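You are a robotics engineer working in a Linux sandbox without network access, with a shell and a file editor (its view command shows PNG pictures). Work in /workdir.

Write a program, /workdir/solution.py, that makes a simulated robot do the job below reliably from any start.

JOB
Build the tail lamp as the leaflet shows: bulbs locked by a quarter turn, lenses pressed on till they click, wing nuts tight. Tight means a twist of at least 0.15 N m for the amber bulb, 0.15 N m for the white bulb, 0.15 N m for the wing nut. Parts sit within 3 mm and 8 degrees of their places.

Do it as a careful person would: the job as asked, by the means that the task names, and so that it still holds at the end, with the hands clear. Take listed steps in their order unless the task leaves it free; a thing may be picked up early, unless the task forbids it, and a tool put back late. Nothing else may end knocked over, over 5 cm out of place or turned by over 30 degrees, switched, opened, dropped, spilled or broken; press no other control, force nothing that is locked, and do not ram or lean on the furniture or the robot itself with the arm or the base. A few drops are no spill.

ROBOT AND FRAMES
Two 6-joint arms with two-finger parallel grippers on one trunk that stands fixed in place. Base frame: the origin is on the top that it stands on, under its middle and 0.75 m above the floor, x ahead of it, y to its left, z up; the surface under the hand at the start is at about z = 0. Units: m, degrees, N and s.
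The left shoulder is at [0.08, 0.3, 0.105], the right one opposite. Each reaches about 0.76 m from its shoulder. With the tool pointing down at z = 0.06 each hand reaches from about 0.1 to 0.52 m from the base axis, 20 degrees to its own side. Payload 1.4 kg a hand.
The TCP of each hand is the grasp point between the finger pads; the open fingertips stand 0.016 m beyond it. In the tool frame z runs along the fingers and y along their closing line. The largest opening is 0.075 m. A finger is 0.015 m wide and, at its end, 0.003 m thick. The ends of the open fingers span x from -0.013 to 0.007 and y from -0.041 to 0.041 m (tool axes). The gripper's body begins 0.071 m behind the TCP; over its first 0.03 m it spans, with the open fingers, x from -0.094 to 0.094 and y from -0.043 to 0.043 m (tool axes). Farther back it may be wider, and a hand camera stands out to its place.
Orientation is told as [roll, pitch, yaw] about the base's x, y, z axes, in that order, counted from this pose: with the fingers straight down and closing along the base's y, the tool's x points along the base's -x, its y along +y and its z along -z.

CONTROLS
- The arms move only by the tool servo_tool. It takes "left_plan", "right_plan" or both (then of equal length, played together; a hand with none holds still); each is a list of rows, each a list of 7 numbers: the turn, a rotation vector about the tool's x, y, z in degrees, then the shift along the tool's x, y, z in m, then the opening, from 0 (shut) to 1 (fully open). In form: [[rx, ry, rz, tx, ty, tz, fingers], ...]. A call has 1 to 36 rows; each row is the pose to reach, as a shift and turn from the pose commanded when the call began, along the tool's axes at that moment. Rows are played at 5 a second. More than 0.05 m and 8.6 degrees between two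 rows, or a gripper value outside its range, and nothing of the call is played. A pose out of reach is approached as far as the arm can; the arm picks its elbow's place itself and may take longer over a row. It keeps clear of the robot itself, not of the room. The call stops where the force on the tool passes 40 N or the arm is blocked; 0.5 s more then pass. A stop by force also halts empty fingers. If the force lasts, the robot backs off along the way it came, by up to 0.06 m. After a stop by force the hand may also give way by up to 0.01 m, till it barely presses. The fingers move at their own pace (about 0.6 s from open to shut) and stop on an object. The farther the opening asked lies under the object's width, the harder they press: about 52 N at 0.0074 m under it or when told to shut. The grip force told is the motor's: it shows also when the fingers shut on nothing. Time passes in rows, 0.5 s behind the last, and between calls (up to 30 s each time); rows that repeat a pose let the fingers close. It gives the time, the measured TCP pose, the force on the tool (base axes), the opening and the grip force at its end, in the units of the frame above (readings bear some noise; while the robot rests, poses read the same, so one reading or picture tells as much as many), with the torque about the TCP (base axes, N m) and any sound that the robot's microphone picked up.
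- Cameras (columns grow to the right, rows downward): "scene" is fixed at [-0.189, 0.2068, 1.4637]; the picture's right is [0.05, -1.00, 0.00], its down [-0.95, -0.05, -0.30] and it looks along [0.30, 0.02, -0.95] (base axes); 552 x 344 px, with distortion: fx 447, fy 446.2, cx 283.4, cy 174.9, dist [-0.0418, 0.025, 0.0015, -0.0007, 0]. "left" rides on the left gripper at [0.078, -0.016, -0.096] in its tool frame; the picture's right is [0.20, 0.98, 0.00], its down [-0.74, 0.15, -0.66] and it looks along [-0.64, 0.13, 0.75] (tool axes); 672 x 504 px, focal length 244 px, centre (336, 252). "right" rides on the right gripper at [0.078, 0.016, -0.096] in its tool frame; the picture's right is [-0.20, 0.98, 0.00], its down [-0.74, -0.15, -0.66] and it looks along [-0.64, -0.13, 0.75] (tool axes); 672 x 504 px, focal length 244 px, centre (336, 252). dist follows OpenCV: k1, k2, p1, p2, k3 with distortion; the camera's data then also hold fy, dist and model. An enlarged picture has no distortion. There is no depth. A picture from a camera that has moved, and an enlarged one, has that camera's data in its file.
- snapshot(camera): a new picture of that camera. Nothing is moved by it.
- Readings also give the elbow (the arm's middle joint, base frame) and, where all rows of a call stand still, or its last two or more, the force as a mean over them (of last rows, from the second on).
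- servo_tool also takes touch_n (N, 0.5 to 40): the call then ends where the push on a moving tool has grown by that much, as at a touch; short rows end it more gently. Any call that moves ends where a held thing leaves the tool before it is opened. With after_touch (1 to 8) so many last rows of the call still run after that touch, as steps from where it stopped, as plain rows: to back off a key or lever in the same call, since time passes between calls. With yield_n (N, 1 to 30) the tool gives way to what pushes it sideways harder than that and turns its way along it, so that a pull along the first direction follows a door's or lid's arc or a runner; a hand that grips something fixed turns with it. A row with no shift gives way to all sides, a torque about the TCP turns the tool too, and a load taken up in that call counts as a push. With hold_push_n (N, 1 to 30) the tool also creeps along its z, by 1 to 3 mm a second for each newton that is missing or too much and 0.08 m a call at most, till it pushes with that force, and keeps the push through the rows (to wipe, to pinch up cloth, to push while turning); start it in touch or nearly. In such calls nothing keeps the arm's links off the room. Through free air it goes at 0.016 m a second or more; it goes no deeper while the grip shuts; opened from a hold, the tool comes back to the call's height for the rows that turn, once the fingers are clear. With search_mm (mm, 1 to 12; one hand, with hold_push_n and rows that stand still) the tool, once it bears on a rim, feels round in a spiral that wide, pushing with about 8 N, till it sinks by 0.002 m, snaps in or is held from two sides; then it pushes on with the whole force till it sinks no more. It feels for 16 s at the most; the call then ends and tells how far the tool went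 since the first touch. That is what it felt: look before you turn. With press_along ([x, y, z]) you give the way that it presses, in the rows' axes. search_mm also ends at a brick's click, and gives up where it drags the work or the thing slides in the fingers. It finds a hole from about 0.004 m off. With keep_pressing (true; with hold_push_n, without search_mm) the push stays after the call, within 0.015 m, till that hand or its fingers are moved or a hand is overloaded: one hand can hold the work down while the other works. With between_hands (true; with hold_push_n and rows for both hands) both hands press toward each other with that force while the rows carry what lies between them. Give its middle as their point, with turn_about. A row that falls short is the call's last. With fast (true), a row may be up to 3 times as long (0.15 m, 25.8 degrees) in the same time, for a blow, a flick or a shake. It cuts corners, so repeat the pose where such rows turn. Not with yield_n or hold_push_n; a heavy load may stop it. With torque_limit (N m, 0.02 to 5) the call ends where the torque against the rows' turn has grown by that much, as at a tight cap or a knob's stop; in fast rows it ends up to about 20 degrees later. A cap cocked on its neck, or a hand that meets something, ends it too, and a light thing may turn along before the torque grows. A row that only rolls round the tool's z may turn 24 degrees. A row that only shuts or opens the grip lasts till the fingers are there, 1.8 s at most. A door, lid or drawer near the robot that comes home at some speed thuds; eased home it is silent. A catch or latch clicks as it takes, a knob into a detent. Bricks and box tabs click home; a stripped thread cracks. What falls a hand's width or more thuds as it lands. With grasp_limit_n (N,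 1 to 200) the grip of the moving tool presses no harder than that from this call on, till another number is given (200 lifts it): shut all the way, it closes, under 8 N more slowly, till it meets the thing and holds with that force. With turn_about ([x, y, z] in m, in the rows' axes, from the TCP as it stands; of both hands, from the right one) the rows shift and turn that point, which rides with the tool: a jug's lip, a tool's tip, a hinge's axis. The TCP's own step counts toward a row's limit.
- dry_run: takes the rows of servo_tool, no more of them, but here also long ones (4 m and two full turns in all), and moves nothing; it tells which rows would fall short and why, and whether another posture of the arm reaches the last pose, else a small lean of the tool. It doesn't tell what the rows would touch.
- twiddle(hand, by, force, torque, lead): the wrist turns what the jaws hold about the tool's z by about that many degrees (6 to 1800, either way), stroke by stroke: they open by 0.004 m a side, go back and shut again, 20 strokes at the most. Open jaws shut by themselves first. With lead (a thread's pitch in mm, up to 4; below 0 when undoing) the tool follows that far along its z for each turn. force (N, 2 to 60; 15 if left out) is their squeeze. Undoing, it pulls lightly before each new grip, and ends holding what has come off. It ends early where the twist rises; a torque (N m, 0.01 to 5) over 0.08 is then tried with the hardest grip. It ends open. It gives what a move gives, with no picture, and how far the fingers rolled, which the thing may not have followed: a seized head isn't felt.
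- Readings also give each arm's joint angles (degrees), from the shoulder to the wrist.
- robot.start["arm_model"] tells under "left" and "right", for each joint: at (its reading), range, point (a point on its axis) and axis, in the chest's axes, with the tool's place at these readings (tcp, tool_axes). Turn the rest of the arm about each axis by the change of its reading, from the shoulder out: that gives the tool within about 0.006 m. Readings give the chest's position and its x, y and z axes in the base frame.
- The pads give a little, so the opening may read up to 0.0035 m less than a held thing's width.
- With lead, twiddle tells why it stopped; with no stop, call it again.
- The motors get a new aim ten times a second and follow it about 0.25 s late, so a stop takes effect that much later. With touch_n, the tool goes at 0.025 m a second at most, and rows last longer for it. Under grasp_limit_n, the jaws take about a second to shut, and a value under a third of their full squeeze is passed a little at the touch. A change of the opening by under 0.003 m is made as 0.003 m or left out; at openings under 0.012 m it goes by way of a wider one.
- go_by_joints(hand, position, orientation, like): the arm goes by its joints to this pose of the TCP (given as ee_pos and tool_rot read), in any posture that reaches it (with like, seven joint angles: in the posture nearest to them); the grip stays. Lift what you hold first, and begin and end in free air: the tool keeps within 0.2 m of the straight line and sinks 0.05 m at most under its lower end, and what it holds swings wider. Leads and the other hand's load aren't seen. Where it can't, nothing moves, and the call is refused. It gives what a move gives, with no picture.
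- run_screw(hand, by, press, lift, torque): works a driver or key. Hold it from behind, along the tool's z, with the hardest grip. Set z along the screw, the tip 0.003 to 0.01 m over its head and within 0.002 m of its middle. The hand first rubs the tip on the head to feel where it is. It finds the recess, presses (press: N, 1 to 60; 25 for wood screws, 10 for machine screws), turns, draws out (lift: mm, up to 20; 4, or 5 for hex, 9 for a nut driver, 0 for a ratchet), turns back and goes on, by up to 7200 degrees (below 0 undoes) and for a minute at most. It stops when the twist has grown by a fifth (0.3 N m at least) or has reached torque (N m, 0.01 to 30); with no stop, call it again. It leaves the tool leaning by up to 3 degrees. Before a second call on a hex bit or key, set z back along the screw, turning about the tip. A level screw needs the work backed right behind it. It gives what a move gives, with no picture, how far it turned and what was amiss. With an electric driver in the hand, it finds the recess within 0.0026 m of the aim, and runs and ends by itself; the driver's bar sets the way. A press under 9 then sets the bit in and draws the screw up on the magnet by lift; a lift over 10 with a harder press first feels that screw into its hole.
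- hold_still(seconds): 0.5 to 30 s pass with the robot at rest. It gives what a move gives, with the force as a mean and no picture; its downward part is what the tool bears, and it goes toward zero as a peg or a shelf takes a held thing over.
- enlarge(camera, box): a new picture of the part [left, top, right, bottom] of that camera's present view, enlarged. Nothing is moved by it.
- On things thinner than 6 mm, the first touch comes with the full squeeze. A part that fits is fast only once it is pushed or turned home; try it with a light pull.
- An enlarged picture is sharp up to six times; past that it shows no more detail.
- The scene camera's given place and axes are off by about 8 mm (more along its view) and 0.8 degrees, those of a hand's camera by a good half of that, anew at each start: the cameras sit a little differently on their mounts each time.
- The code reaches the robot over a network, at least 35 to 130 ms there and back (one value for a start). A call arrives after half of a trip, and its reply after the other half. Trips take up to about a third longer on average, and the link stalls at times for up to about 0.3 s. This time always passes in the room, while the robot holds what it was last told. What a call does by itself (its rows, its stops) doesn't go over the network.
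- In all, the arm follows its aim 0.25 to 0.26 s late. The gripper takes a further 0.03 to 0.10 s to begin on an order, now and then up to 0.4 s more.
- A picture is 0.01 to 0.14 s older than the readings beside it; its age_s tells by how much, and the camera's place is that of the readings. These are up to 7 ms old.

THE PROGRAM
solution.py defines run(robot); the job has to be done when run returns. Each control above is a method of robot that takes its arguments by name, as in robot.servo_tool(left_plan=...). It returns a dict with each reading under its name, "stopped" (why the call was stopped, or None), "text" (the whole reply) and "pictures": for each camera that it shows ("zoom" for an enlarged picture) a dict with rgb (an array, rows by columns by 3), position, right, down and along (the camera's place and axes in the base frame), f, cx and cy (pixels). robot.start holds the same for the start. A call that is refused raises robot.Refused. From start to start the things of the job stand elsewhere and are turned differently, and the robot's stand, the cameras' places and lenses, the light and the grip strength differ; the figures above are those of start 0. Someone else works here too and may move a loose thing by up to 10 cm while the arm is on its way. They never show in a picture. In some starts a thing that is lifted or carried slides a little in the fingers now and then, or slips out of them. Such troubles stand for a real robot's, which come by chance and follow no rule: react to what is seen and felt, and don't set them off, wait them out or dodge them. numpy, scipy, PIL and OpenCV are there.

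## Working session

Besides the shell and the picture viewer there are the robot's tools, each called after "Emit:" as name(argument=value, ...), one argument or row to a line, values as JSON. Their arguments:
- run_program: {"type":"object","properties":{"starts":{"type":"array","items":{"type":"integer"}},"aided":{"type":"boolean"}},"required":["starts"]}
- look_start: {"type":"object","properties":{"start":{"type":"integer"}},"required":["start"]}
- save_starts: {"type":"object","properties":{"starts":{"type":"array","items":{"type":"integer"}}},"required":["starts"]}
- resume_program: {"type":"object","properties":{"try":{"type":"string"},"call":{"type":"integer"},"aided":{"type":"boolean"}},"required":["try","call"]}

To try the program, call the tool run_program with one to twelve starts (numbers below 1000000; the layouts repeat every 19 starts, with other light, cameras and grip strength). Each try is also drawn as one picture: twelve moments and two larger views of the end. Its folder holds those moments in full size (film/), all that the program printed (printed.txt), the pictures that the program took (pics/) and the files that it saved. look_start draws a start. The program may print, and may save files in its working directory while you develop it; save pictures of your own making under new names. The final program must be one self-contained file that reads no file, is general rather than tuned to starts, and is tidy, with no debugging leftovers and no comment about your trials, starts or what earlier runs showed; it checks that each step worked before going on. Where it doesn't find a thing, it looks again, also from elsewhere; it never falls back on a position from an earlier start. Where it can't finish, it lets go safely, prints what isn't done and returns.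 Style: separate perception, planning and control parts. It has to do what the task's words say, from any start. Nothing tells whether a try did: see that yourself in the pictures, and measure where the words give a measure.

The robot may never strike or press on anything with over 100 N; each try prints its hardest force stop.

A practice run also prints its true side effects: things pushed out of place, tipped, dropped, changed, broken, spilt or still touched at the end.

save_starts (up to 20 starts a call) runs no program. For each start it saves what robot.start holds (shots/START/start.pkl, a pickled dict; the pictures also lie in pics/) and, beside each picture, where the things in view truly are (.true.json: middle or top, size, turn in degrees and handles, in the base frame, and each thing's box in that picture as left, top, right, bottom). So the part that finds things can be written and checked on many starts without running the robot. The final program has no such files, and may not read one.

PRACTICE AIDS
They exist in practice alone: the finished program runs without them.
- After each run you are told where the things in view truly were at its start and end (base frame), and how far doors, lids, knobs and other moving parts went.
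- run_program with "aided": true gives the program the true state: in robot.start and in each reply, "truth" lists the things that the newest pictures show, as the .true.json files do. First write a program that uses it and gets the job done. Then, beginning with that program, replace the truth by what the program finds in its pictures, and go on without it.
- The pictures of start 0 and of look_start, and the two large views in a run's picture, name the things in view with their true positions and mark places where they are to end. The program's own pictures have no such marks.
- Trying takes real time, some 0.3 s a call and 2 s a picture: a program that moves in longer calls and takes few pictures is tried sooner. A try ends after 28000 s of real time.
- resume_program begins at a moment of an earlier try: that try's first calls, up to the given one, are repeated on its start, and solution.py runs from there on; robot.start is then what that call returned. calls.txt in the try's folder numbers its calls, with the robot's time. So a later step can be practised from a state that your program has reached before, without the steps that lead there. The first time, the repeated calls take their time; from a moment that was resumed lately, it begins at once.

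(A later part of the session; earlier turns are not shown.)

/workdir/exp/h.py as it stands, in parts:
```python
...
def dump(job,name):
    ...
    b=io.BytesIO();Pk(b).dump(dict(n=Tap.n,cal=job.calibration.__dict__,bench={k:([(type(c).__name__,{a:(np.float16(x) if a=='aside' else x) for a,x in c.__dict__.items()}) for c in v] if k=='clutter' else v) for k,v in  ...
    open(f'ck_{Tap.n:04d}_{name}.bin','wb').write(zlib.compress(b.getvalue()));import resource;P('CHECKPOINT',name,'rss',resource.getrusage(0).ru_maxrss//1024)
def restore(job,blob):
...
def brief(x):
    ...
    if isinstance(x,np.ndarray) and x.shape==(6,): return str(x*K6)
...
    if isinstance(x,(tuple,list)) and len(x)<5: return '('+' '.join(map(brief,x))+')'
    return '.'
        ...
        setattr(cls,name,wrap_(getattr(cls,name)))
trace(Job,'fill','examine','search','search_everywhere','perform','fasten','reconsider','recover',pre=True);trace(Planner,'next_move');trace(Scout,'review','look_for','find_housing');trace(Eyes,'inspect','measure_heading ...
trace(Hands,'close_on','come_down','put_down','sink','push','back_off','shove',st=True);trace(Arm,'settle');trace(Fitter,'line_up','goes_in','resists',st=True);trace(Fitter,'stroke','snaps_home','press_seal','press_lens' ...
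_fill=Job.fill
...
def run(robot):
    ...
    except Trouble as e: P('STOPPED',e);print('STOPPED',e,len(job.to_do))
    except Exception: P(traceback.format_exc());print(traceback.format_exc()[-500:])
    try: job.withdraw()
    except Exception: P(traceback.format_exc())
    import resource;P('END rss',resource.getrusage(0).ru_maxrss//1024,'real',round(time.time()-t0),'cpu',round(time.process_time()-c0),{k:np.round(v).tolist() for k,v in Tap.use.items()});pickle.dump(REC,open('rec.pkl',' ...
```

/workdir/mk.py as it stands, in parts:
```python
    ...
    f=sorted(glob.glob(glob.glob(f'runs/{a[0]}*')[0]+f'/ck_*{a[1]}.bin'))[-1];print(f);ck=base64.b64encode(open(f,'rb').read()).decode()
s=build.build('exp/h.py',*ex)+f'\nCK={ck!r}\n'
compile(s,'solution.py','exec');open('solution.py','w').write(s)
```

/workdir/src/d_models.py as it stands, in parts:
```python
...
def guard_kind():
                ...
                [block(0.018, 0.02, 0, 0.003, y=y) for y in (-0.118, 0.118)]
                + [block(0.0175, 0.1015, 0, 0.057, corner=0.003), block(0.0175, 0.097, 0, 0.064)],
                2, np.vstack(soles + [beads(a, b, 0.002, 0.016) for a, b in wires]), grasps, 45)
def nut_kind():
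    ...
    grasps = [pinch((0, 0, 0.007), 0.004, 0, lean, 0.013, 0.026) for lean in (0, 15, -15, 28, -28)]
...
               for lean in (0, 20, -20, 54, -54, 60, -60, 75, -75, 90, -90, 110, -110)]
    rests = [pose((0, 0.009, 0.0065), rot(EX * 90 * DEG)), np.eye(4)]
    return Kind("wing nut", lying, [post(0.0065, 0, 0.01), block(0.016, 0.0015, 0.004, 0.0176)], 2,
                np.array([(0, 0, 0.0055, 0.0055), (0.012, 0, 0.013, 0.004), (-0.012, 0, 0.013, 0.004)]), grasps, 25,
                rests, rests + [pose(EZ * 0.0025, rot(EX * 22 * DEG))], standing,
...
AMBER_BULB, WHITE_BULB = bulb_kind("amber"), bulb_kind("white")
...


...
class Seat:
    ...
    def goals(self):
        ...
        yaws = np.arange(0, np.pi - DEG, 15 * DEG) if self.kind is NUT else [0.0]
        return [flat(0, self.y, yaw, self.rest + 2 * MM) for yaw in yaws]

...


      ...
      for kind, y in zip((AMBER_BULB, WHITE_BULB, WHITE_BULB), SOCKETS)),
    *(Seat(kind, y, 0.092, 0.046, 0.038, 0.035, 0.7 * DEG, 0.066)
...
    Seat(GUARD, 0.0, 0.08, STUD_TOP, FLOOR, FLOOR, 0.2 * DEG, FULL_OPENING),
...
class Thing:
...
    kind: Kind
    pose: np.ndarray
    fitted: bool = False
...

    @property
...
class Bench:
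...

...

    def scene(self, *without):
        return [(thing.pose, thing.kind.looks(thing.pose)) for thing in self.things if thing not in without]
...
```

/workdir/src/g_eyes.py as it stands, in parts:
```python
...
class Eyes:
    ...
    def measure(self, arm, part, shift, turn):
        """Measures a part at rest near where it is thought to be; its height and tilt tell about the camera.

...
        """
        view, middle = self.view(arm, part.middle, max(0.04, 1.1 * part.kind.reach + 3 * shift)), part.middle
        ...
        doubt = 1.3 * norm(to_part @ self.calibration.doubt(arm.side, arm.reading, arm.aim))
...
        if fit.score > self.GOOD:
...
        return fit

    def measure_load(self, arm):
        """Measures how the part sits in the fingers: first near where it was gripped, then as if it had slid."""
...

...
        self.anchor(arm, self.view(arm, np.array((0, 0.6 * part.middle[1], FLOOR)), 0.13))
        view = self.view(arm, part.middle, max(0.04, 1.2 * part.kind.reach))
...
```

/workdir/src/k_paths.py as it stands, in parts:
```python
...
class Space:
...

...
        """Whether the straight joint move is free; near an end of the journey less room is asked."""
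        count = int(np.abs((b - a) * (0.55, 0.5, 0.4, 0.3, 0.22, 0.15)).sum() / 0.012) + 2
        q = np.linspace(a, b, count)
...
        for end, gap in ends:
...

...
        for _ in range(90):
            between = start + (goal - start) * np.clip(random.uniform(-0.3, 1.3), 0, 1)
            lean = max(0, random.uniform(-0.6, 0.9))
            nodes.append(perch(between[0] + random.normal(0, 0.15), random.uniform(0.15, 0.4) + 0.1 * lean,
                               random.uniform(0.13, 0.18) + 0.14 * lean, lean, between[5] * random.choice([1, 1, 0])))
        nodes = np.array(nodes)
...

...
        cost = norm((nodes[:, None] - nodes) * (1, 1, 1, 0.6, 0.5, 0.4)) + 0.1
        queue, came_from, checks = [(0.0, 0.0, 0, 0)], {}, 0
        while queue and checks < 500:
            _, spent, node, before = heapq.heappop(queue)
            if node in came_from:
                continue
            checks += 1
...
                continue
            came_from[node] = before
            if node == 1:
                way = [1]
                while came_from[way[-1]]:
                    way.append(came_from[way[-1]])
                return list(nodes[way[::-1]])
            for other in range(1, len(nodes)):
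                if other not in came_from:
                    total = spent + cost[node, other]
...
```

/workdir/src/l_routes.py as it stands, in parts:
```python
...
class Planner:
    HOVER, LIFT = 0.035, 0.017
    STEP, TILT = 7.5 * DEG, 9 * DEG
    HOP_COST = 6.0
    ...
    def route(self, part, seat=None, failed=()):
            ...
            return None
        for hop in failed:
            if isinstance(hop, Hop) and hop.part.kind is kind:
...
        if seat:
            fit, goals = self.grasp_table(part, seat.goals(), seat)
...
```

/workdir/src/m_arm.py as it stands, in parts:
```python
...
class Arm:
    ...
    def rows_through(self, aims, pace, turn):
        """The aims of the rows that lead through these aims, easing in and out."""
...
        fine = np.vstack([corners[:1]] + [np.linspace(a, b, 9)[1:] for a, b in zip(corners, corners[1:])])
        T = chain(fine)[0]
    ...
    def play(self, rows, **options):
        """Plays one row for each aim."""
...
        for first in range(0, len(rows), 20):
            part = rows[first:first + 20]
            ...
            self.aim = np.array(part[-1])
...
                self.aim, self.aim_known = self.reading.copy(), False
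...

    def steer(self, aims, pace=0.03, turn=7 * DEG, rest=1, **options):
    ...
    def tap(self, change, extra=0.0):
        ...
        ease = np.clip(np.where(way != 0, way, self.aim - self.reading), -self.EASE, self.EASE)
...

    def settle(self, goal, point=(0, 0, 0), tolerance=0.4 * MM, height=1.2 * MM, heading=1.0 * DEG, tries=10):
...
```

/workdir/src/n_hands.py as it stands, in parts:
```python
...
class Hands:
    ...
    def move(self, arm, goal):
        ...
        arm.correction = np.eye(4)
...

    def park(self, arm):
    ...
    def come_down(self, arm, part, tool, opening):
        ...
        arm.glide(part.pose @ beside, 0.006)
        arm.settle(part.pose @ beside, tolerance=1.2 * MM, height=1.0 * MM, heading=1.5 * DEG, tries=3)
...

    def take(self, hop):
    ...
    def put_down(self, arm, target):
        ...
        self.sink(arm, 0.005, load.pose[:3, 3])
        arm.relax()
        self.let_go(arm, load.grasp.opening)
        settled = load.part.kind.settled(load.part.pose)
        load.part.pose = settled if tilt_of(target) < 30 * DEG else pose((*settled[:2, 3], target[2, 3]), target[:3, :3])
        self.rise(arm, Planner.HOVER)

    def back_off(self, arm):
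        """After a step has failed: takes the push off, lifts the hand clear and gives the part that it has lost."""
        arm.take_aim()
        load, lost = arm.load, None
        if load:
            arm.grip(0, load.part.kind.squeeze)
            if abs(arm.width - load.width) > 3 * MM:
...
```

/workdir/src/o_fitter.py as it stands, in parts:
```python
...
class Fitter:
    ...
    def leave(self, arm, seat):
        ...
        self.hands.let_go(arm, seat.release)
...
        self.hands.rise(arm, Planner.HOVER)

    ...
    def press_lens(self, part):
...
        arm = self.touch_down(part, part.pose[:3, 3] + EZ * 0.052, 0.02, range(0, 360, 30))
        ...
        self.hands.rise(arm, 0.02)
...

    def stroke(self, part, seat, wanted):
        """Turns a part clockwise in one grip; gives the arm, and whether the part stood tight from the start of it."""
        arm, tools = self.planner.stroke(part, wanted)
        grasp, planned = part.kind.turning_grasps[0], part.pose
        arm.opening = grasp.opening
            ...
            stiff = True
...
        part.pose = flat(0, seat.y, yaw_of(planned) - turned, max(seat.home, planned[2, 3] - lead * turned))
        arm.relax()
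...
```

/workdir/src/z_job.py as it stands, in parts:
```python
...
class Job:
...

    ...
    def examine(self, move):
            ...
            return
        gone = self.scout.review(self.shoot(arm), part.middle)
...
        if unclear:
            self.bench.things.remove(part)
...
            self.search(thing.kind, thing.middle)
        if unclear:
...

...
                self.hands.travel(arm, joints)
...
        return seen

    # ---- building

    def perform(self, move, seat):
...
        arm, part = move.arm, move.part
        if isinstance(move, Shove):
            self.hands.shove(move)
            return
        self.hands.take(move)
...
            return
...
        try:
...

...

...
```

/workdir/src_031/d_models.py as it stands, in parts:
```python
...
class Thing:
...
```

```bash
cd /workdir && python3 - <<'EOF'
def sub(f,a,b,n=1):
    s=open(f).read();assert s.count(a)>=1,(f,a);open(f,'w').write(s.replace(a,b,n))
# ---- models
f='src/d_models.py'
sub(f,'[block(0.016, 0.1, 0, 0.057, corner=0.002), block(0.016, 0.096, 0, 0.063)]','[block(0.0175, 0.1015, 0, 0.057, corner=0.003), block(0.0175, 0.097, 0, 0.064)]')
sub(f,'''    grasps += [pinch((0, 0, 0.013), 0.0025, 90, lean, 0.032, 0.046, fitting=False)
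               for lean in (0, 20, -20, 54, -54, 60, -60, 75, -75, 90, -90, 110, -110)]
''','''    grasps += [pinch((0, 0, 0.013), 0.0052 - abs(abs(lean) - 90) % 70 / 2.6e4, 90, lean, 0.032, 0.046, fitting=False)
               for lean in (0, 20, -20, 54, -54, 60, -60, 75, -75, 90, -90, 110, -110)]
''')
sub(f,'''(-0.012, 0, 0.013, 0.004)]), grasps, 40,''','''(-0.012, 0, 0.013, 0.004)]), grasps, 25,''')
sub(f,'''lens_kind("amber"), lens_kind("red"), lens_kind("white")
''','''LENSES = lens_kind("amber"), lens_kind("red"), lens_kind("white")
''')
sub(f,'''zip((AMBER_LENS, RED_LENS, WHITE_LENS), SOCKETS)),''','''zip(LENSES, SOCKETS)),''')
sub(f,'''      for kind, y in zip(LENSES, SOCKETS)),''','''      for kind, y in zip(LENSES, SOCKETS)),''')
sub(f,'''    """Something on the bench."""
    kind: Kind
    pose: np.ndarray
    fitted: bool = False
''','''    """Something on the bench. A part is fitted once it is left in its seat, and fast once it is locked there."""
    kind: Kind
    pose: np.ndarray
    fitted: bool = False
    fast: bool = False
''')
sub('src/l_routes.py','7.5 * DEG, 8 * DEG','7.5 * DEG, 9 * DEG')
# ---- arm
f='src/m_arm.py'
sub(f,'''        corners = np.clip(np.vstack([self.aim, aims]), JOINT_LOW + 0.3 * DEG, JOINT_HIGH - 0.3 * DEG)
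''','''        corners = np.vstack([self.aim, aims])
''')
sub(f,'''        """Plays one row for each aim."""
''','''        """Plays one row for each aim."""
        rows = np.clip(rows, JOINT_LOW + 0.3 * DEG, JOINT_HIGH - 0.3 * DEG)
''')
sub(f,'''            if reply["stopped"]:
                self.aim, self.aim_known = self.reading.copy(), False
                raise Interrupted(reply["stopped"])
''','''            if reply["stopped"] or "out of reach" in reply["text"]:
                self.aim, self.aim_known = self.reading.copy(), False
                raise Interrupted(reply["stopped"]) if reply["stopped"] else Trouble("the arm could not follow")
''')
sub(f,'''        pulse = 1.35 * self.friction_toward(way) + way * extra + change / self.TAP_GAIN
        self.play([self.reading + np.where(way != 0, pulse, ease), self.reading + ease])
''','''        pulse = (1.35 * self.friction_toward(way) + way * extra + change / self.TAP_GAIN - ease) * (way != 0)
        pulse /= max(1, norm(jacobian(self.reading)[:3] @ pulse) / (8 * DEG))
        self.play(self.reading + ease + np.outer((0, 1, 0), pulse))
''')
# ---- eyes
f='src/g_eyes.py'
s=open(f).read();a=s.index('        spins = bool(part.kind.folds or');b=s.index('    def measure_load')
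s=s[:a]+'''        lying, own = tilt_of(part.pose) > 30 * DEG, np.eye(6)[:, 2:5]
        steps = freedom((*doubt[:2], turn * (lying or part.kind.folds > 0)), (shift, shift, doubt[5]))
        if lying and part.kind is NUT:
            own = np.c_[own, np.r_[part.pose[:3, 2], 0, 0, 0]]
            steps = np.c_[steps, 11 * DEG * own[:, 3]]
        fit = self.fit_part(arm, view, part, part.pose, steps)
        if fit.score > self.GOOD:
            seen, part.pose = (nudged(pose(middle), ways @ ways.T @ fit.step) @ pose(-middle) @ part.pose
                               for ways in (own, own[:, :3]))
            shared = fit.information @ own
            known = fit.information - shared @ np.linalg.solve(own.T @ shared + np.eye(own.shape[1]), shared.T)
            self.correct(arm, view, seen @ inv(fit.pose) @ view.pose, to_part.T @ known @ to_part / 2)
        return fit

'''+s[b:]
s=s.replace('''        """Measures a part at rest near where it is thought to be; its height and tilt tell about the camera."""''','''        """Measures a part at rest near where it is thought to be; its height and tilt tell about the camera.

        A nut on its side may have rolled onto a wing, which makes no difference to how it is gripped.
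        """''')
a=s.index('    def inspect(')
s=s[:a]+'''    def inspect(self, arm, part, doubt):
        """The pose of a part in the housing that is within some doubt of where it is thought; None if it is not seen."""
        self.anchor(arm, self.view(arm, np.array((0, 0.6 * part.middle[1], FLOOR)), 0.13))
        view = self.view(arm, part.middle, max(0.04, 1.2 * part.kind.reach))
        turn, headings = doubt / max(part.kind.reach, 0.025), range(0, 180, 15) if part.kind is NUT else [0]
        steps = freedom((turn, turn, turn * bool(part.kind.folds)), doubt)
        fit = max((self.fit_part(arm, view, part, part.pose @ flat(0, 0, yaw * DEG), steps) for yaw in headings),
                  key=lambda fit: (fit.score - 0.3) * fit.count ** 0.5)
        return fit.pose if fit.score > self.GOOD else None
'''
open(f,'w').write(s)
# ---- paths
f='src/k_paths.py'
s=open(f).read();a=s.index('    def passable(')
s=s[:a]+'''    def passable(self, a, b, ends, margin):
        """Whether the straight joint move is free; near an end of the journey less room is asked."""
        count = int(np.abs((b - a) * (0.55, 0.5, 0.4, 0.3, 0.22, 0.15)).sum() / 0.012) + 2
        q = np.linspace(a, b, count)
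        asked = np.full(count, margin)
        for end, gap in ends:
            asked = np.minimum(asked, gap - 1.5 * MM + 2 * margin * np.abs(q - end).max(1))
        return (self.gaps(q, margin + MM) >= asked).all()

    def perches(self, start, goal, random):
        """Joint angles over both ends of a journey and scattered along it."""
        nodes = [solve_chain(shifted(chain(q)[0], rot(EZ * q[0]) @ (aside, 0, 1) * rise))
                 for q in (start, goal) for rise in (0.02, 0.05, 0.08) for aside in (0, 0.7, -0.7)]
        for _ in range(90):
            between = start + (goal - start) * np.clip(random.uniform(-0.3, 1.3), 0, 1)
            lean = max(0, random.uniform(-0.6, 0.9))
            nodes.append(perch(between[0] + random.normal(0, 0.15), random.uniform(0.15, 0.4) + 0.1 * lean,
                               random.uniform(0.13, 0.18) + 0.14 * lean, lean, between[5] * random.choice([1, 1, 0])))
        nodes = np.array(nodes)
        return nodes[self.room(nodes) > 2 * DEG]

    def shortest(self, nodes, ends, margin):
        """The nodes to pass from the first to the second, by a lazy search; None if there is no way."""
        cost = norm((nodes[:, None] - nodes) * (1, 1, 1, 0.6, 0.5, 0.4)) + 0.1
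        queue, came_from, checks = [(0.0, 0.0, 0, 0)], {}, 0
        while queue and checks < 500:
            _, spent, node, before = heapq.heappop(queue)
            if node in came_from:
                continue
            checks += 1
            if node and not self.passable(nodes[before], nodes[node], ends, margin):
                continue
            came_from[node] = before
            if node == 1:
                way = [1]
                while came_from[way[-1]]:
                    way.append(came_from[way[-1]])
                return list(nodes[way[::-1]])
            for other in range(1, len(nodes)):
                if other not in came_from:
                    total = spent + cost[node, other]
                    heapq.heappush(queue, (total + 1.5 * cost[other, 1], total, other, node))
        return None

    def path(self, start, goal):
        """Joint angles to pass on a free way; a narrow one is taken only where no wide one is found."""
        ends, random = list(zip((start, goal), self.gaps(np.array([start, goal])))), np.random.default_rng(1)
        for margin in self.TRAVEL_GAP * np.array([1, 1, 0.6, 0.3]):
            if self.passable(start, goal, ends, margin):
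                return [goal]
            nodes = self.perches(start, goal, random)
            way = self.shortest(np.vstack([start, goal, nodes[self.gaps(nodes) > margin]]), ends, margin)
            if way:
                return way
        raise Trouble("no free way was found")
'''
open(f,'w').write(s)
# ---- hands
f='src/n_hands.py'
sub(f,'''        path = self.planner.space(arm).path(arm.joints, goal)
        if path is None:
            raise Trouble("no free way was found")
        arm.follow(path, rest=2)
''','''        arm.follow(self.planner.space(arm).path(arm.joints, goal), rest=2)
''')
sub(f,'''heading=1.5 * DEG, tries=3)
''','''heading=1.5 * DEG, tries=3)
        if norm((arm.tool - part.pose @ beside)[:3, 3]) > 3.5 * MM:
            raise Trouble(f"the fingers did not get down beside the {part.kind.name}")
''')
s=open(f).read();a=s.index('        arm.relax()\n        for _ in range(4):')
s=s[:a]+'''        arm.relax()
        if not arm.load and arm.opening < arm.width - 2 * MM:
            arm.grip(arm.width + 8 * MM)
        for bias in (1, 1, 0.002, 0.002, 0.002):
            space, outward = self.planner.space(arm), unit((arm.tool - arm.foot)[:3, 3] * (1, 1, 0))
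            tools = np.array([shifted(arm.tool, 0.015 * unit(EZ + aside * outward)) for aside in (0, 1, -1)])
            q = np.nan_to_num(arm.joints_for(tools))
            merits = np.where((space.room(q) > 0) & (space.leeway(q) > 0), space.gaps(q) + (bias, 0, 0), -1)
            if space.gaps(arm.joints[None])[0] < Space.TRAVEL_GAP and merits.max() > -1:
                arm.glide(tools[merits.argmax()])
        return lost
'''
open(f,'w').write(s)
# ---- routes
f='src/l_routes.py'
sub(f,'''        for hop in failed:
            if isinstance(hop, Hop) and hop.part.kind is kind:
                take[arms.index(hop.arm), [grasp is hop.grasp for grasp in kind.grasps]] += 1.5
''','''        for hop in failed:
            if isinstance(hop, Hop) and hop.part.kind is kind:
                take[arms.index(hop.arm)] += [2.5 if grasp is hop.grasp else 1.0 for grasp in kind.grasps]
''')
# ---- fitter
f='src/o_fitter.py'
sub(f,'''        part.pose = flat(0, seat.y, yaw_of(part.pose), seat.rest)
''','''        part.pose, part.fitted = flat(0, seat.y, yaw_of(part.pose), seat.home if part.fast else seat.rest), True
''')
sub(f,'''        """Presses on a lens with the fingertips till it clicks."""''','''        """Presses on a lens with the fingertips; gives the arm, and whether the lens has clicked."""''')
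sub(f,'''        if not snapped:
            raise Trouble(f"the {part.kind.name} did not click")
        return arm
''','''        return arm, snapped
''')
sub(f,'''gives the arm, and whether the part has become tight."""''','''gives the arm, and whether the part stood tight from the start of it."""''')
sub(f,'''        tight = stiff and self.resists(arm, part)
        turned = (yaw_of(start) - yaw_of(arm.tool) + 0.5) % (2 * np.pi) - 0.5 - (25 if stiff else 8) * DEG
''','''        before, after = (np.arctan2(tool[1, 1], tool[0, 1]) for tool in (start, arm.tool))
        turned = (before - after + 0.5) % (2 * np.pi) - 0.5 - stiff * 20 * DEG
        tight = stiff and turned < 15 * DEG and self.resists(arm, part)
''')
# ---- job
f='src/z_job.py'
s=open(f).read();a=s.index('        gone = self.scout.review(');b=s.index('    def assemble(')
s=s[:a]+'''        gone = self.scout.review(self.shoot(arm), part.middle)
        unclear = part not in gone and self.eyes.measure(arm, part, 3 * MM, 0.003 / part.kind.reach).score < Eyes.GOOD
        if unclear:
            self.bench.things.remove(part)
        for thing in gone + [part] * unclear:
            self.search(thing.kind, thing.middle)
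        if unclear:
            raise Trouble(f"the {part.kind.name} was not seen clearly")

    def inspect(self, part, doubt, first=None):
        """The pose of a part in the housing, looked at from where an arm is and then from up to two other places."""
        seen = first and self.eyes.inspect(first, part, doubt)
        outlooks = [(arm, joints) for arm in sorted(self.arms.values(), key=lambda arm: norm(arm.foot[:3, 3] - part.middle))
                    for joints in (self.planner.varied_outlooks(arm, part.middle, 2) if seen is None else ())]
        for arm, joints in outlooks[:2]:
            if seen is None:
                self.hands.travel(arm, joints)
                seen = self.eyes.inspect(arm, part, doubt)
        return seen

    # ---- building

    def perform(self, move, seat):
        """Makes a move; a lens that it brings to its seat is pressed on in the same grip."""
        arm, part = move.arm, move.part
        if isinstance(move, Shove):
            self.hands.shove(move)
            return
        self.hands.take(move)
        if not move.final:
            self.hands.put_down(arm, move.target)
            return
        self.fitter.set_in(arm, seat, yaw_of(move.target))
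        try:
            part.fast = part.kind in LENSES and self.fitter.snaps_home(arm, arm.load.pose[:3, 3])
        finally:
            self.fitter.leave(arm, seat)

    def fasten(self, part, seat):
        """Presses or turns a part home as its kind needs, and checks that it sits there."""
        arm = next((self.arms[side] for side in self.hands.working), None)
        if part.kind is SEAL:
            arm = self.fitter.press_seal(part)
        elif part.kind.turning_grasps:
            arm = self.fitter.tighten(part, seat)
            part.fast = part.pose[2, 3] < seat.home + 2 * MM
        elif part.kind in LENSES and not part.fast:
            arm, part.fast = self.fitter.press_lens(part)
        part.pose = flat(0, seat.y, yaw_of(part.pose), seat.home)
        seen = self.eyes.inspect(arm, part, 1.5 * MM) if part.fast else self.inspect(part, 1.5 * MM, arm)
        if not (part.fast if seen is None else seat.holds(seen, 1.7 * MM + part.fast * 1.3 * MM)):
            raise Trouble(f"the {part.kind.name} does not sit home in its place")

    def reconsider(self, part, seat):
        """After a mishap at a seat: a part that is not well in it counts as loose again, or as lost."""
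        seen = self.inspect(part, 3 * MM)
        if seen is not None and seat.holds(seen, seat.rest - seat.home + 2 * MM):
            part.pose = flat(0, seat.y, yaw_of(seen), np.clip(seen[2, 3], seat.home, seat.rest))
        elif part.fast:
            return
        elif seen is not None:
            part.pose, part.fitted = seen, False
        elif self.search(part.kind, part.middle):
            self.bench.things.remove(part)

    def recover(self, seat):
        """Gets the hands clear and empty after a mishap, and finds out where the parts are."""
        for arm in self.arms.values():
            lost = self.hands.back_off(arm) if arm.side in self.hands.working else None
            if lost:
                self.bench.things.remove(lost)
                self.search(lost.kind, lost.middle)
            elif arm.load:
                self.hands.put_down(arm, self.planner.stop_for(arm))
        if self.bench.part_in(seat):
            self.reconsider(self.bench.part_in(seat), seat)

    def fill(self, seat):
        """Works at a seat, planning anew after every look, move and mishap, till a part sits home in it."""
        done, failed, examined, shaken = [], [], [], False
        for _ in range(50):
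            move = None
            try:
                if shaken:
                    self.recover(seat)
                    examined, shaken = [], False
                if self.bench.part_in(seat):
                    self.fasten(self.bench.part_in(seat), seat)
                    return
                if not self.bench.loose(seat.kind):
                    self.search_everywhere(seat.kind)
                move = self.planner.next_move(seat, done, failed)
                if (move.part, move.arm) in examined:
                    self.perform(move, seat)
                    done, examined = done + [move], []
                else:
                    examined.append((move.part, move.arm))
                    self.examine(move)
            except Trouble:
                failed, shaken = failed + [move], True
                if len(failed) >= self.PATIENCE:
                    raise
        raise Trouble(f"the {seat.kind.name} was moved about to no avail")

'''+s[b:]
s=s.replace('PATIENCE = 7','PATIENCE = 10')
open(f,'w').write(s)
f='src/d_models.py'
sub(f,'''        return [flat(0, self.y, yaw, self.rest + 2 * MM) for yaw in yaws]
''','''        return [flat(0, self.y, yaw, self.rest + 2 * MM) for yaw in yaws]

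    def holds(self, T, height):
        """Whether a part in this pose sits here, no more than so high over its home."""
        middle = apply(T, self.kind.middle) - self.kind.middle - (0, self.y, self.home)
        return norm(middle[:2]) < 3 * MM and middle[2] < height and tilt_of(T) < min(8 * DEG, 0.004 / self.kind.reach)
''')
sub(f,'''    def scene(self, *without):''','''    def part_in(self, seat):
        return next((thing for thing in self.things if thing.fitted and thing.kind is seat.kind
                     and abs(thing.pose[1, 3] - seat.y) < 0.01), None)

    def scene(self, *without):''')
# ---- harness
f='exp/h.py'
sub(f,"and not re.match(r'\\s*(left|right|chest|clock|truth)',l)]","and ('out of reach' in l or not re.match(r'\\s*(left|right|chest|clock|truth)',l))]")
sub(f,"'perform','install','recover',pre=True)","'perform','fasten','reconsider','recover',pre=True)")
sub(f,"    if isinstance(x,(tuple,list))","    if isinstance(x,np.ndarray) and x.shape==(4,4): return str(np.round(D6(x),1))\n    if isinstance(x,(tuple,list))")
sub(f,"P('END real',","import resource;P('END rss',resource.getrusage(0).ru_maxrss//1024,'real',")
sub(f,"P('CHECKPOINT',name)","import resource;P('CHECKPOINT',name,'rss',resource.getrusage(0).ru_maxrss//1024)")
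EOF
grep -n "LENSES" src/*.py | head; python3 mk.py; python3 - <<'EOF'
import sys;sys.path.insert(0,'/workdir')
from of import *
for g,lean in zip(NUT.grasps[5:],(0, 20, -20, 54, -54, 60, -60, 75, -75, 90, -90, 110, -110)):
    o=[]
    for T in NUT.twins(NUT.rests[0] if abs(lean)>30 else np.eye(4)):
        tool=T@g.tool
        if tool[2,2]<-.5:
            P=np.vstack([apply(tool@a,s[0].points) for a,s in gripper_scene(.032)[:2]]);b=gripper_balls(.046);o+=[round(P[:,2].min()*1e3,1),round((apply(tool,b[:,:3])[:,2]-b[:,3]).min()*1e3,1)]
    print(lean,o,end=' | ')
EOF
```

```text
src/d_models.py:268:AMBER_LENS, RED_LENS, WHITE_LENS = LENSES = lens_kind("amber"), lens_kind("red"), lens_kind("white")
src/d_models.py:300:      for kind, y in zip(LENSES, SOCKETS)),
src/z_job.py:119:            part.fast = part.kind in LENSES and self.fitter.snaps_home(arm, arm.load.pose[:3, 3])
src/z_job.py:131:        elif part.kind in LENSES and not part.fast:
0 [np.float64(8.6), np.float64(8.7), np.float64(8.6), np.float64(8.7)] | 20 [np.float64(6.6), np.float64(6.4), np.float64(6.6), np.float64(6.4)] | -20 [np.float64(7.1), np.float64(6.9), np.float64(7.1), np.float64(6.9)] | 54 [np.float64(1.6), np.float64(1.0)] | -54 [np.float64(0.9), np.float64(0.3)] | 60 [np.float64(1.4), np.float64(1.0)] | -60 [np.float64(0.8), np.float64(0.4)] | 75 [np.float64(1.3), np.float64(1.1)] | -75 [np.float64(0.9), np.float64(0.8)] | 90 [np.float64(1.3), np.float64(1.4)] | -90 [np.float64(1.3), np.float64(1.4)] | 110 [np.float64(0.8), np.float64(0.6)] | -110 [np.float64(1.3), np.float64(1.1)] | 
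```

```bash
cd /workdir && python3 - <<'EOF'
def sub(f,a,b,n=1):
    s=open(f).read();assert s.count(a)>=1,(f,a);open(f,'w').write(s.replace(a,b,n))
f='src/d_models.py'
s=open(f).read();a=s.index('    grasps += [pinch((0, 0, 0.013), 0.0052');b=s.index('    rests = [pose((0, 0.009, 0.0065)')
s=s[:a]+'''    # On its side a nut may have one wing tip on the table, so there the fingertips go almost as low.
    depths = {0: 2.5, 20: 2.5, -20: 2.5, 54: 4.0, -54: 3.2, 60: 4.2, -60: 3.5, 75: 4.8, -75: 4.5, 90: 5.5, -90: 5.5,
              110: 4.1, -110: 4.6}
    grasps += [pinch((0, 0, 0.013), depth * MM, 90, lean, 0.032, 0.046, fitting=False) for lean, depth in depths.items()]
'''+s[b:]
s=s.replace('''    *(Seat(kind, y, 0.092, 0.046, 0.038, 0.035, 0.7 * DEG, 0.066)
      for kind, y in zip(LENSES, SOCKETS)),''','''    *(Seat(kind, y, 0.092, 0.046, 0.038, 0.035, 0.7 * DEG, 0.066) for kind, y in zip(LENSES, SOCKETS)),''')
open(f,'w').write(s)
f='src/z_job.py'
s=open(f).read();a=s.index('    def inspect(');b=s.index('    # ---- building')
s=s[:a]+'''    def viewpoints(self, point):
        """Brings one hand after the other to different outlooks on a point, and yields the arm at each."""
        for arm in sorted(self.arms.values(), key=lambda arm: norm(arm.foot[:3, 3] - point)):
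            for joints in self.planner.varied_outlooks(arm, point, 2):
                self.hands.travel(arm, joints)
                yield arm

    def inspect(self, part, doubt, viewpoints):
        """The pose of a part in the housing from the first viewpoint that shows it; None if none does."""
        poses = (self.eyes.inspect(arm, part, doubt) for arm in viewpoints)
        return next((T for T in poses if T is not None), None)

'''+s[b:]
s=s.replace('arm = next((self.arms[side] for side in self.hands.working), None)','arm = self.arms[min(self.hands.working)]')
s=s.replace('seen = self.eyes.inspect(arm, part, 1.5 * MM) if part.fast else self.inspect(part, 1.5 * MM, arm)','seen = self.inspect(part, 1.5 * MM, itertools.chain([arm], () if part.fast else self.viewpoints(part.middle)))')
s=s.replace('seen = self.inspect(part, 3 * MM)','seen = self.inspect(part, 3 * MM, self.viewpoints(part.middle))')
s=s.replace('''np.clip(seen[2, 3], seat.home, seat.rest))
''','''np.clip(seen[2, 3], seat.home, seat.rest))
            part.fast = part.fast and seen[2, 3] < seat.home + 2 * MM
''')
open(f,'w').write(s)
f='src/o_fitter.py'
sub(f,"grasp, planned = part.kind.turning_grasps[0], part.pose","grasp = part.kind.turning_grasps[0]")
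sub(f,"yaw_of(planned) - turned, max(seat.home, planned[2, 3] - lead * turned))","yaw_of(part.pose) - turned, max(seat.home, part.pose[2, 3] - lead * turned))")
sub('exp/h.py',"trace(Fitter,'line_up'","trace(Arm,'relax') if 0 else 0;trace(Fitter,'line_up'") if 0 else None
EOF
cat > exp/n1.py <<'EOF'
def experiment(job):
    job.survey();job.to_do=SEATS[10:];job.assemble();print('BUILT')
_st=Planner.stroke
def stroke(s,part,w):
    a,t=_st(s,part,w);P('   plan',a.side,(len(t)-1)*7.5,'tilt',np.round(np.arccos(-t[[0,len(t)//2,-1],2,2])/DEG),'yaw',round(yaw_of(part.pose)/DEG),'z',round(part.pose[2,3]*1e3,1));return a,t
Planner.stroke=stroke
_rl=Arm.relax
def relax(a): state(a,'pre-relax');_rl(a)
Arm.relax=relax
EOF
python3 mk.py exp/n1.py; cat lg.sh
```

```text
#!/bin/bash
# lg.sh RUN START from to [grep -v pattern]
awk -v a=$3 -v b=$4 '$1>=a && $1<=b' runs/$1_start$2/out.txt | grep -v -E "${5:-ZZZZ}" | sed -E 's/ +/ /g; s/\[ /[/g; s/ \]/]/g; s/^ //' | cut -c1-${W:-190}
```

Emit:
run_program(
  starts=[39,42,44,46,48,33],
)

```text
start 39: the program ran to its end; ended at 147 s after 88 calls; force stops 0; side effects: none; picture: runs/034_start39/film.png
truly, at the start (base frame, m): lens seal middle [0.455, 0.095, 0.014], turned -90.0 degrees; reflector middle [0.107, -0.056, 0.007], turned -63.0 degrees; reflector middle [0.322, 0.381, 0.007], turned -118.0 degrees; reflector middle [0.207, 0.032, 0.007], turned 110.0 degrees; wire guard middle [0.421, -0.21, 0.032], turned -101.0 degrees; white bulb middle [0.221, 0.199, 0.011], turned -161.0 degrees; white bulb middle [0.494, 0.259, 0.011], turned 89.0 degrees; amber lens middle [0.162, -0.299, 0.026], turned 66.0 degrees; red lens middle [0.433, -0.43, 0.026], turned 43.0 degrees; white lens middle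 [0.314, -0.313, 0.026], turned 123.0 degrees; wing nut middle [0.219, -0.086, 0.007], turned -176.0 degrees; wing nut middle [0.067, -0.141, 0.007], turned -7.0 degrees; slider block middle [0.42, -0.545, 0.009], turned -90.0 degrees; slider block middle [0.36, -0.545, 0.009], turned -90.0 degrees; tail lamp leaflet middle [0.599, -0.089, 0.133], turned -90.0 degrees; boot band middle [0.4, -0.645, 0.005], turned -90.0 degrees
truly, at the end (base frame, m): lens seal middle [0.455, 0.095, 0.014], turned -90.0 degrees; reflector middle [0.107, -0.056, 0.007], turned -63.0 degrees; reflector middle [0.322, 0.381, 0.007], turned -118.0 degrees; reflector middle [0.207, 0.032, 0.007], turned 110.0 degrees; wire guard middle [0.421, -0.21, 0.032], turned -101.0 degrees; amber lens middle [0.162, -0.299, 0.026], turned 66.0 degrees; red lens middle [0.433, -0.43, 0.026], turned 43.0 degrees; white lens middle [0.314, -0.313, 0.026], turned 123.0 degrees; wing nut middle [0.219, -0.086, 0.007], turned -176.0 degrees; wing nut middle [0.067, -0.141, 0.007], turned -7.0 degrees; cross pin middle [0.281, -0.545, 0.015], turned -90.0 degrees; slider block middle [0.36, -0.545, 0.009], turned -90.0 degrees; slider block middle [0.42, -0.545, 0.009], turned -90.0 degrees; rubber boot middle [0.28, -0.65, 0.025], turned -90.0 degrees; boot band middle [0.4, -0.645, 0.005], turned -90.0 degrees
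                                           ~~~~~^^^^^^^^^^
  File "solution.py", line 2687, in g
    try: r=f(*a,**k)
           ~^^^^^^^^
  File "solution.py", line 2567, in fill
    self.examine(move)
    ~~~~~~~~~~~~^^^^^^
  File "solution.py", line 2687, in g
    try: r=f(*a,**k)
           ~^^^^^^^^
  File "solution.py", line 2472, in examine
    for thing in gone + [part] * unclear:
                        ~~~~~~~^~~~~~~~~
TypeError: can't multiply sequence by non-int of type 'numpy.bool'

start 42: the program ran to its end; ended at 158 s after 91 calls; force stops 0; side effects: none; picture: runs/034_start42/film.png
truly, at the start (base frame, m): lens seal middle [0.455, 0.195, 0.014], turned -90.0 degrees; reflector middle [0.376, 0.28, 0.007], turned 146.0 degrees; reflector middle [0.111, 0.023, 0.007], turned 127.0 degrees; reflector middle [0.169, 0.102, 0.007], turned 70.0 degrees; wire guard middle [0.445, -0.063, 0.032], turned -96.0 degrees; amber bulb middle [0.193, 0.227, 0.011], turned 152.0 degrees; white bulb middle [0.33, 0.375, 0.027], turned -90.0 degrees; white bulb middle [0.441, 0.396, 0.011], turned 93.0 degrees; amber lens middle [0.231, -0.156, 0.026], turned 92.0 degrees; red lens middle [0.44, -0.288, 0.026], turned -5.0 degrees; white lens middle [0.342, -0.177, 0.026], turned -115.0 degrees; wing nut middle [0.226, -0.054, 0.007], turned -28.0 degrees; wing nut middle [0.153, -0.153, 0.007], turned -46.0 degrees; slider block middle [0.42, -0.445, 0.009], turned -90.0 degrees; slider block middle [0.36, -0.445, 0.009], turned -90.0 degrees; cross pin middle [0.281, -0.445, 0.015], turned -90.0 degrees
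truly, at the end (base frame, m): lens seal middle [0.455, 0.195, 0.014], turned -90.0 degrees; reflector middle [0.376, 0.28, 0.007], turned 146.0 degrees; reflector middle [0.111, 0.023, 0.007], turned 127.0 degrees; reflector middle [0.169, 0.102, 0.007], turned 70.0 degrees; wire guard middle [0.445, -0.063, 0.032], turned -96.0 degrees; amber bulb middle [0.193, 0.227, 0.011], turned 152.0 degrees; white bulb middle [0.33, 0.375, 0.027], turned -90.0 degrees; white bulb middle [0.441, 0.396, 0.011], turned 93.0 degrees; amber lens middle [0.231, -0.156, 0.026], turned 92.0 degrees; red lens middle [0.44, -0.288, 0.026], turned -5.0 degrees; white lens middle [0.342, -0.177, 0.026], turned -115.0 degrees; wing nut middle [0.226, -0.054, 0.007], turned -28.0 degrees; wing nut middle [0.153, -0.153, 0.007], turned -46.0 degrees; cross pin middle [0.281, -0.445, 0.015], turned -90.0 degrees; slider block middle [0.36, -0.445, 0.009], turned -90.0 degrees; rubber boot middle [0.28, -0.55, 0.025], turned -90.0 degrees
                                           ~~~~~^^^^^^^^^^
  File "solution.py", line 2687, in g
    try: r=f(*a,**k)
           ~^^^^^^^^
  File "solution.py", line 2567, in fill
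    self.examine(move)
    ~~~~~~~~~~~~^^^^^^
  File "solution.py", line 2687, in g
    try: r=f(*a,**k)
           ~^^^^^^^^
  File "solution.py", line 2472, in examine
    for thing in gone + [part] * unclear:
                        ~~~~~~~^~~~~~~~~
TypeError: can't multiply sequence by non-int of type 'numpy.bool'

start 44: the program ran to its end; ended at 161 s after 92 calls; force stops 0; side effects: none; picture: runs/034_start44/film.png
truly, at the start (base frame, m): lens seal middle [0.279, 0.154, 0.014], turned -44.0 degrees; reflector middle [0.171, -0.069, 0.007], turned 170.0 degrees; reflector middle [0.437, 0.021, 0.007], turned 30.0 degrees; wire guard middle [0.457, -0.113, 0.032], turned 133.0 degrees; amber bulb middle [0.136, -0.013, 0.011], turned -55.0 degrees; white bulb middle [0.081, 0.046, 0.011], turned -99.0 degrees; white bulb middle [0.218, 0.122, 0.011], turned 6.0 degrees; amber lens middle [0.414, -0.343, 0.026], turned 131.0 degrees; red lens middle [0.653, -0.192, 0.026], turned 149.0 degrees; white lens middle [0.445, -0.23, 0.026], turned -165.0 degrees; wing nut middle [0.219, -0.154, 0.007], turned -22.0 degrees; wing nut middle [0.291, -0.182, 0.007], turned -167.0 degrees; tail lamp leaflet middle [0.488, 0.177, 0.133], turned -45.0 degrees; cross pin middle [0.619, -0.434, 0.015], turned -45.0 degrees; slider block middle [0.675, -0.378, 0.009], turned -45.0 degrees; slider block middle [0.718, -0.336, 0.009], turned -45.0 degrees
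truly, at the end (base frame, m): lens seal middle [0.279, 0.154, 0.014], turned -44.0 degrees; reflector middle [0.171, -0.069, 0.007], turned 170.0 degrees; reflector middle [0.437, 0.021, 0.007], turned 30.0 degrees; wire guard middle [0.457, -0.113, 0.032], turned 133.0 degrees; amber bulb middle [0.136, -0.013, 0.011], turned -55.0 degrees; white bulb middle [0.081, 0.046, 0.011], turned -99.0 degrees; white bulb middle [0.218, 0.122, 0.011], turned 6.0 degrees; amber lens middle [0.414, -0.343, 0.026], turned 131.0 degrees; red lens middle [0.653, -0.192, 0.026], turned 149.0 degrees; white lens middle [0.445, -0.23, 0.026], turned -165.0 degrees; wing nut middle [0.219, -0.154, 0.007], turned -22.0 degrees; wing nut middle [0.291, -0.182, 0.007], turned -167.0 degrees
                                           ~~~~~^^^^^^^^^^
  File "solution.py", line 2687, in g
    try: r=f(*a,**k)
           ~^^^^^^^^
  File "solution.py", line 2567, in fill
    self.examine(move)
    ~~~~~~~~~~~~^^^^^^
  File "solution.py", line 2687, in g
    try: r=f(*a,**k)
           ~^^^^^^^^
  File "solution.py", line 2472, in examine
    for thing in gone + [part] * unclear:
                        ~~~~~~~^~~~~~~~~
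TypeError: can't multiply sequence by non-int of type 'numpy.bool'

start 46: the program ran to its end; ended at 142 s after 88 calls; force stops 0; side effects: none; picture: runs/034_start46/film.png
truly, at the start (base frame, m): lens seal middle [0.455, 0.095, 0.014], turned -90.0 degrees; reflector middle [0.436, 0.363, 0.007], turned 153.0 degrees; reflector middle [0.214, 0.102, 0.007], turned -19.0 degrees; reflector middle [0.216, -0.015, 0.007], turned 85.0 degrees; wire guard middle [0.43, -0.166, 0.032], turned -86.0 degrees; amber bulb middle [0.125, 0.237, 0.011], turned 166.0 degrees; white bulb middle [0.288, 0.33, 0.011], turned 77.0 degrees; white bulb middle [0.37, 0.239, 0.011], turned 92.0 degrees; amber lens middle [0.213, -0.44, 0.026], turned 136.0 degrees; red lens middle [0.407, -0.361, 0.026], turned -158.0 degrees; white lens middle [0.319, -0.26, 0.026], turned -32.0 degrees; wing nut middle [0.157, -0.087, 0.007], turned -161.0 degrees; wing nut middle [0.238, -0.072, 0.007], turned 19.0 degrees; slider block middle [0.42, -0.545, 0.009], turned -90.0 degrees; slider block middle [0.36, -0.545, 0.009], turned -90.0 degrees; cross pin middle [0.281, -0.545, 0.015], turned -90.0 degrees
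truly, at the end (base frame, m): lens seal middle [0.455, 0.095, 0.014], turned -90.0 degrees; reflector middle [0.436, 0.363, 0.007], turned 153.0 degrees; reflector middle [0.214, 0.102, 0.007], turned -19.0 degrees; reflector middle [0.216, -0.015, 0.007], turned 85.0 degrees; wire guard middle [0.43, -0.166, 0.032], turned -86.0 degrees; amber bulb middle [0.125, 0.237, 0.011], turned 166.0 degrees; white bulb middle [0.288, 0.33, 0.011], turned 77.0 degrees; white bulb middle [0.37, 0.239, 0.011], turned 92.0 degrees; amber lens middle [0.213, -0.44, 0.026], turned 136.0 degrees; red lens middle [0.407, -0.361, 0.026], turned -158.0 degrees; white lens middle [0.319, -0.26, 0.026], turned -32.0 degrees; wing nut middle [0.157, -0.087, 0.007], turned -161.0 degrees; wing nut middle [0.238, -0.072, 0.007], turned 19.0 degrees; cross pin middle [0.281, -0.545, 0.015], turned -90.0 degrees; slider block middle [0.36, -0.545, 0.009], turned -90.0 degrees; slider block middle [0.42, -0.545, 0.009], turned -90.0 degrees
                                           ~~~~~^^^^^^^^^^
  File "solution.py", line 2687, in g
    try: r=f(*a,**k)
           ~^^^^^^^^
  File "solution.py", line 2567, in fill
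    self.examine(move)
    ~~~~~~~~~~~~^^^^^^
  File "solution.py", line 2687, in g
    try: r=f(*a,**k)
           ~^^^^^^^^
  File "solution.py", line 2472, in examine
    for thing in gone + [part] * unclear:
                        ~~~~~~~^~~~~~~~~
TypeError: can't multiply sequence by non-int of type 'numpy.bool'

start 48: the program ran to its end; ended at 159 s after 90 calls; force stops 0; side effects: none; picture: runs/034_start48/film.png
truly, at the start (base frame, m): lens seal middle [0.455, -0.005, 0.014], turned -90.0 degrees; reflector middle [0.11, -0.025, 0.007], turned 73.0 degrees; reflector middle [0.462, 0.148, 0.007], turned 5.0 degrees; reflector middle [0.205, 0.067, 0.007], turned -129.0 degrees; wire guard middle [0.457, -0.313, 0.032], turned 99.0 degrees; amber bulb middle [0.348, 0.321, 0.011], turned 102.0 degrees; white bulb middle [0.334, 0.073, 0.011], turned -90.0 degrees; white bulb middle [0.413, 0.21, 0.011], turned -93.0 degrees; red lens middle [0.324, -0.44, 0.026], turned -126.0 degrees; white lens middle [0.357, -0.344, 0.026], turned -74.0 degrees; wing nut middle [0.231, -0.058, 0.007], turned 161.0 degrees; wing nut middle [0.144, -0.194, 0.007], turned 100.0 degrees; tail lamp leaflet middle [0.613, -0.058, 0.133], turned -89.0 degrees; slider block middle [0.42, -0.645, 0.009], turned -90.0 degrees
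truly, at the end (base frame, m): lens seal middle [0.455, -0.005, 0.014], turned -90.0 degrees; reflector middle [0.11, -0.025, 0.007], turned 73.0 degrees; reflector middle [0.462, 0.148, 0.007], turned 5.0 degrees; reflector middle [0.205, 0.067, 0.007], turned -129.0 degrees; wire guard middle [0.457, -0.313, 0.032], turned 99.0 degrees; amber bulb middle [0.348, 0.321, 0.011], turned 102.0 degrees; white bulb middle [0.334, 0.073, 0.011], turned -90.0 degrees; white bulb middle [0.413, 0.21, 0.011], turned -93.0 degrees; amber lens middle [0.13, -0.421, 0.026], turned -135.0 degrees; red lens middle [0.324, -0.44, 0.026], turned -126.0 degrees; white lens middle [0.357, -0.344, 0.026], turned -74.0 degrees; wing nut middle [0.231, -0.058, 0.007], turned 161.0 degrees; wing nut middle [0.144, -0.194, 0.007], turned 100.0 degrees; cross pin middle [0.281, -0.645, 0.015], turned -90.0 degrees; slider block middle [0.36, -0.645, 0.009], turned -90.0 degrees; rubber boot middle [0.28, -0.75, 0.025], turned -90.0 degrees
                                           ~~~~~^^^^^^^^^^
  File "solution.py", line 2687, in g
    try: r=f(*a,**k)
           ~^^^^^^^^
  File "solution.py", line 2567, in fill
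    self.examine(move)
    ~~~~~~~~~~~~^^^^^^
  File "solution.py", line 2687, in g
    try: r=f(*a,**k)
           ~^^^^^^^^
  File "solution.py", line 2472, in examine
    for thing in gone + [part] * unclear:
                        ~~~~~~~^~~~~~~~~
TypeError: can't multiply sequence by non-int of type 'numpy.bool'

start 33: the program ran to its end; ended at 144 s after 88 calls; force stops 0; side effects: none; picture: runs/034_start33/film.png
truly, at the start (base frame, m): lens seal middle [0.455, 0.095, 0.014], turned -90.0 degrees; reflector middle [0.194, 0.026, 0.007], turned -50.0 degrees; reflector middle [0.46, 0.285, 0.007], turned -150.0 degrees; wire guard middle [0.436, -0.162, 0.032], turned -81.0 degrees; amber bulb middle [0.122, 0.036, 0.011], turned -65.0 degrees; white bulb middle [0.225, 0.117, 0.011], turned -138.0 degrees; white bulb middle [0.386, 0.275, 0.027], turned -90.0 degrees; amber lens middle [0.186, -0.291, 0.026], turned -136.0 degrees; red lens middle [0.35, -0.409, 0.026], turned -77.0 degrees; white lens middle [0.342, -0.247, 0.026], turned 85.0 degrees; wing nut middle [0.177, -0.109, 0.007], turned -136.0 degrees; wing nut middle [0.233, -0.088, 0.007], turned 167.0 degrees; slider block middle [0.42, -0.545, 0.009], turned -90.0 degrees; slider block middle [0.36, -0.545, 0.009], turned -90.0 degrees; tail lamp leaflet middle [0.605, -0.072, 0.133], turned -92.0 degrees; boot band middle [0.4, -0.645, 0.005], turned -90.0 degrees
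truly, at the end (base frame, m): lens seal middle [0.455, 0.095, 0.014], turned -90.0 degrees; reflector middle [0.194, 0.026, 0.007], turned -50.0 degrees; wire guard middle [0.436, -0.162, 0.032], turned -81.0 degrees; amber bulb middle [0.122, 0.036, 0.011], turned -65.0 degrees; white bulb middle [0.225, 0.117, 0.011], turned -138.0 degrees; amber lens middle [0.186, -0.291, 0.026], turned -136.0 degrees; red lens middle [0.35, -0.409, 0.026], turned -77.0 degrees; white lens middle [0.371, -0.333, 0.026], turned 88.0 degrees; wing nut middle [0.177, -0.109, 0.007], turned -136.0 degrees; wing nut middle [0.233, -0.088, 0.007], turned 167.0 degrees; cross pin middle [0.281, -0.545, 0.015], turned -90.0 degrees; slider block middle [0.36, -0.545, 0.009], turned -90.0 degrees; slider block middle [0.42, -0.545, 0.009], turned -90.0 degrees; rubber boot middle [0.28, -0.65, 0.025], turned -90.0 degrees; boot band middle [0.4, -0.645, 0.005], turned -90.0 degrees
                                           ~~~~~^^^^^^^^^^
  File "solution.py", line 2687, in g
    try: r=f(*a,**k)
           ~^^^^^^^^
  File "solution.py", line 2567, in fill
    self.examine(move)
    ~~~~~~~~~~~~^^^^^^
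  File "solution.py", line 2687, in g
    try: r=f(*a,**k)
           ~^^^^^^^^
  File "solution.py", line 2472, in examine
    for thing in gone + [part] * unclear:
                        ~~~~~~~^~~~~~~~~
TypeError: can't multiply sequence by non-int of type 'numpy.bool'
```

```bash
cd /workdir && python3 - <<'EOF'
def sub(f,a,b,n=1):
    s=open(f).read();assert s.count(a)>=1,(f,a);open(f,'w').write(s.replace(a,b,n))
sub('src/z_job.py','''            self.bench.things.remove(part)
        for thing in gone + [part] * unclear:''','''            self.bench.things.remove(part)
            gone.append(part)
        for thing in gone:''')
sub('exp/h.py','print(traceback.format_exc()[-500:])','print(traceback.format_exc()[-120:])')
EOF
./lg.sh 034 33 0 88 'File|\^|^ ' | tail -32; grep -h 'rss' runs/034_*/out.txt | cut -c1-80; python3 mk.py exp/n1.py 034_start46 seat10
```

```text
  81  132.7 CHECKPOINT seat10 rss 459
  88  144.2 END rss 459 real 159 cpu 26 {'snapshot': [35.0, 23.0, 0.0], 'go_by_j
  81  133.6 CHECKPOINT seat10 rss 459
  88  147.1 END rss 459 real 170 cpu 27 {'snapshot': [35.0, 23.0, 0.0], 'go_by_j
  80  136.4 CHECKPOINT seat10 rss 468
  91  158.4 END rss 468 real 188 cpu 35 {'snapshot': [35.0, 22.0, 0.0], 'go_by_j
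  83  138.5 CHECKPOINT seat10 rss 465
  92  161.4 END rss 465 real 187 cpu 27 {'snapshot': [35.0, 24.0, 0.0], 'go_by_j
  81  130.3 CHECKPOINT seat10 rss 460
  88  142.0 END rss 460 real 172 cpu 28 {'snapshot': [35.0, 24.0, 0.0], 'go_by_j
  81  141.5 CHECKPOINT seat10 rss 450
  90  159.0 END rss 450 real 171 cpu 28 {'snapshot': [35.0, 26.0, 0.0], 'go_by_j
runs/034_start46/ck_0081_seat10.bin
```

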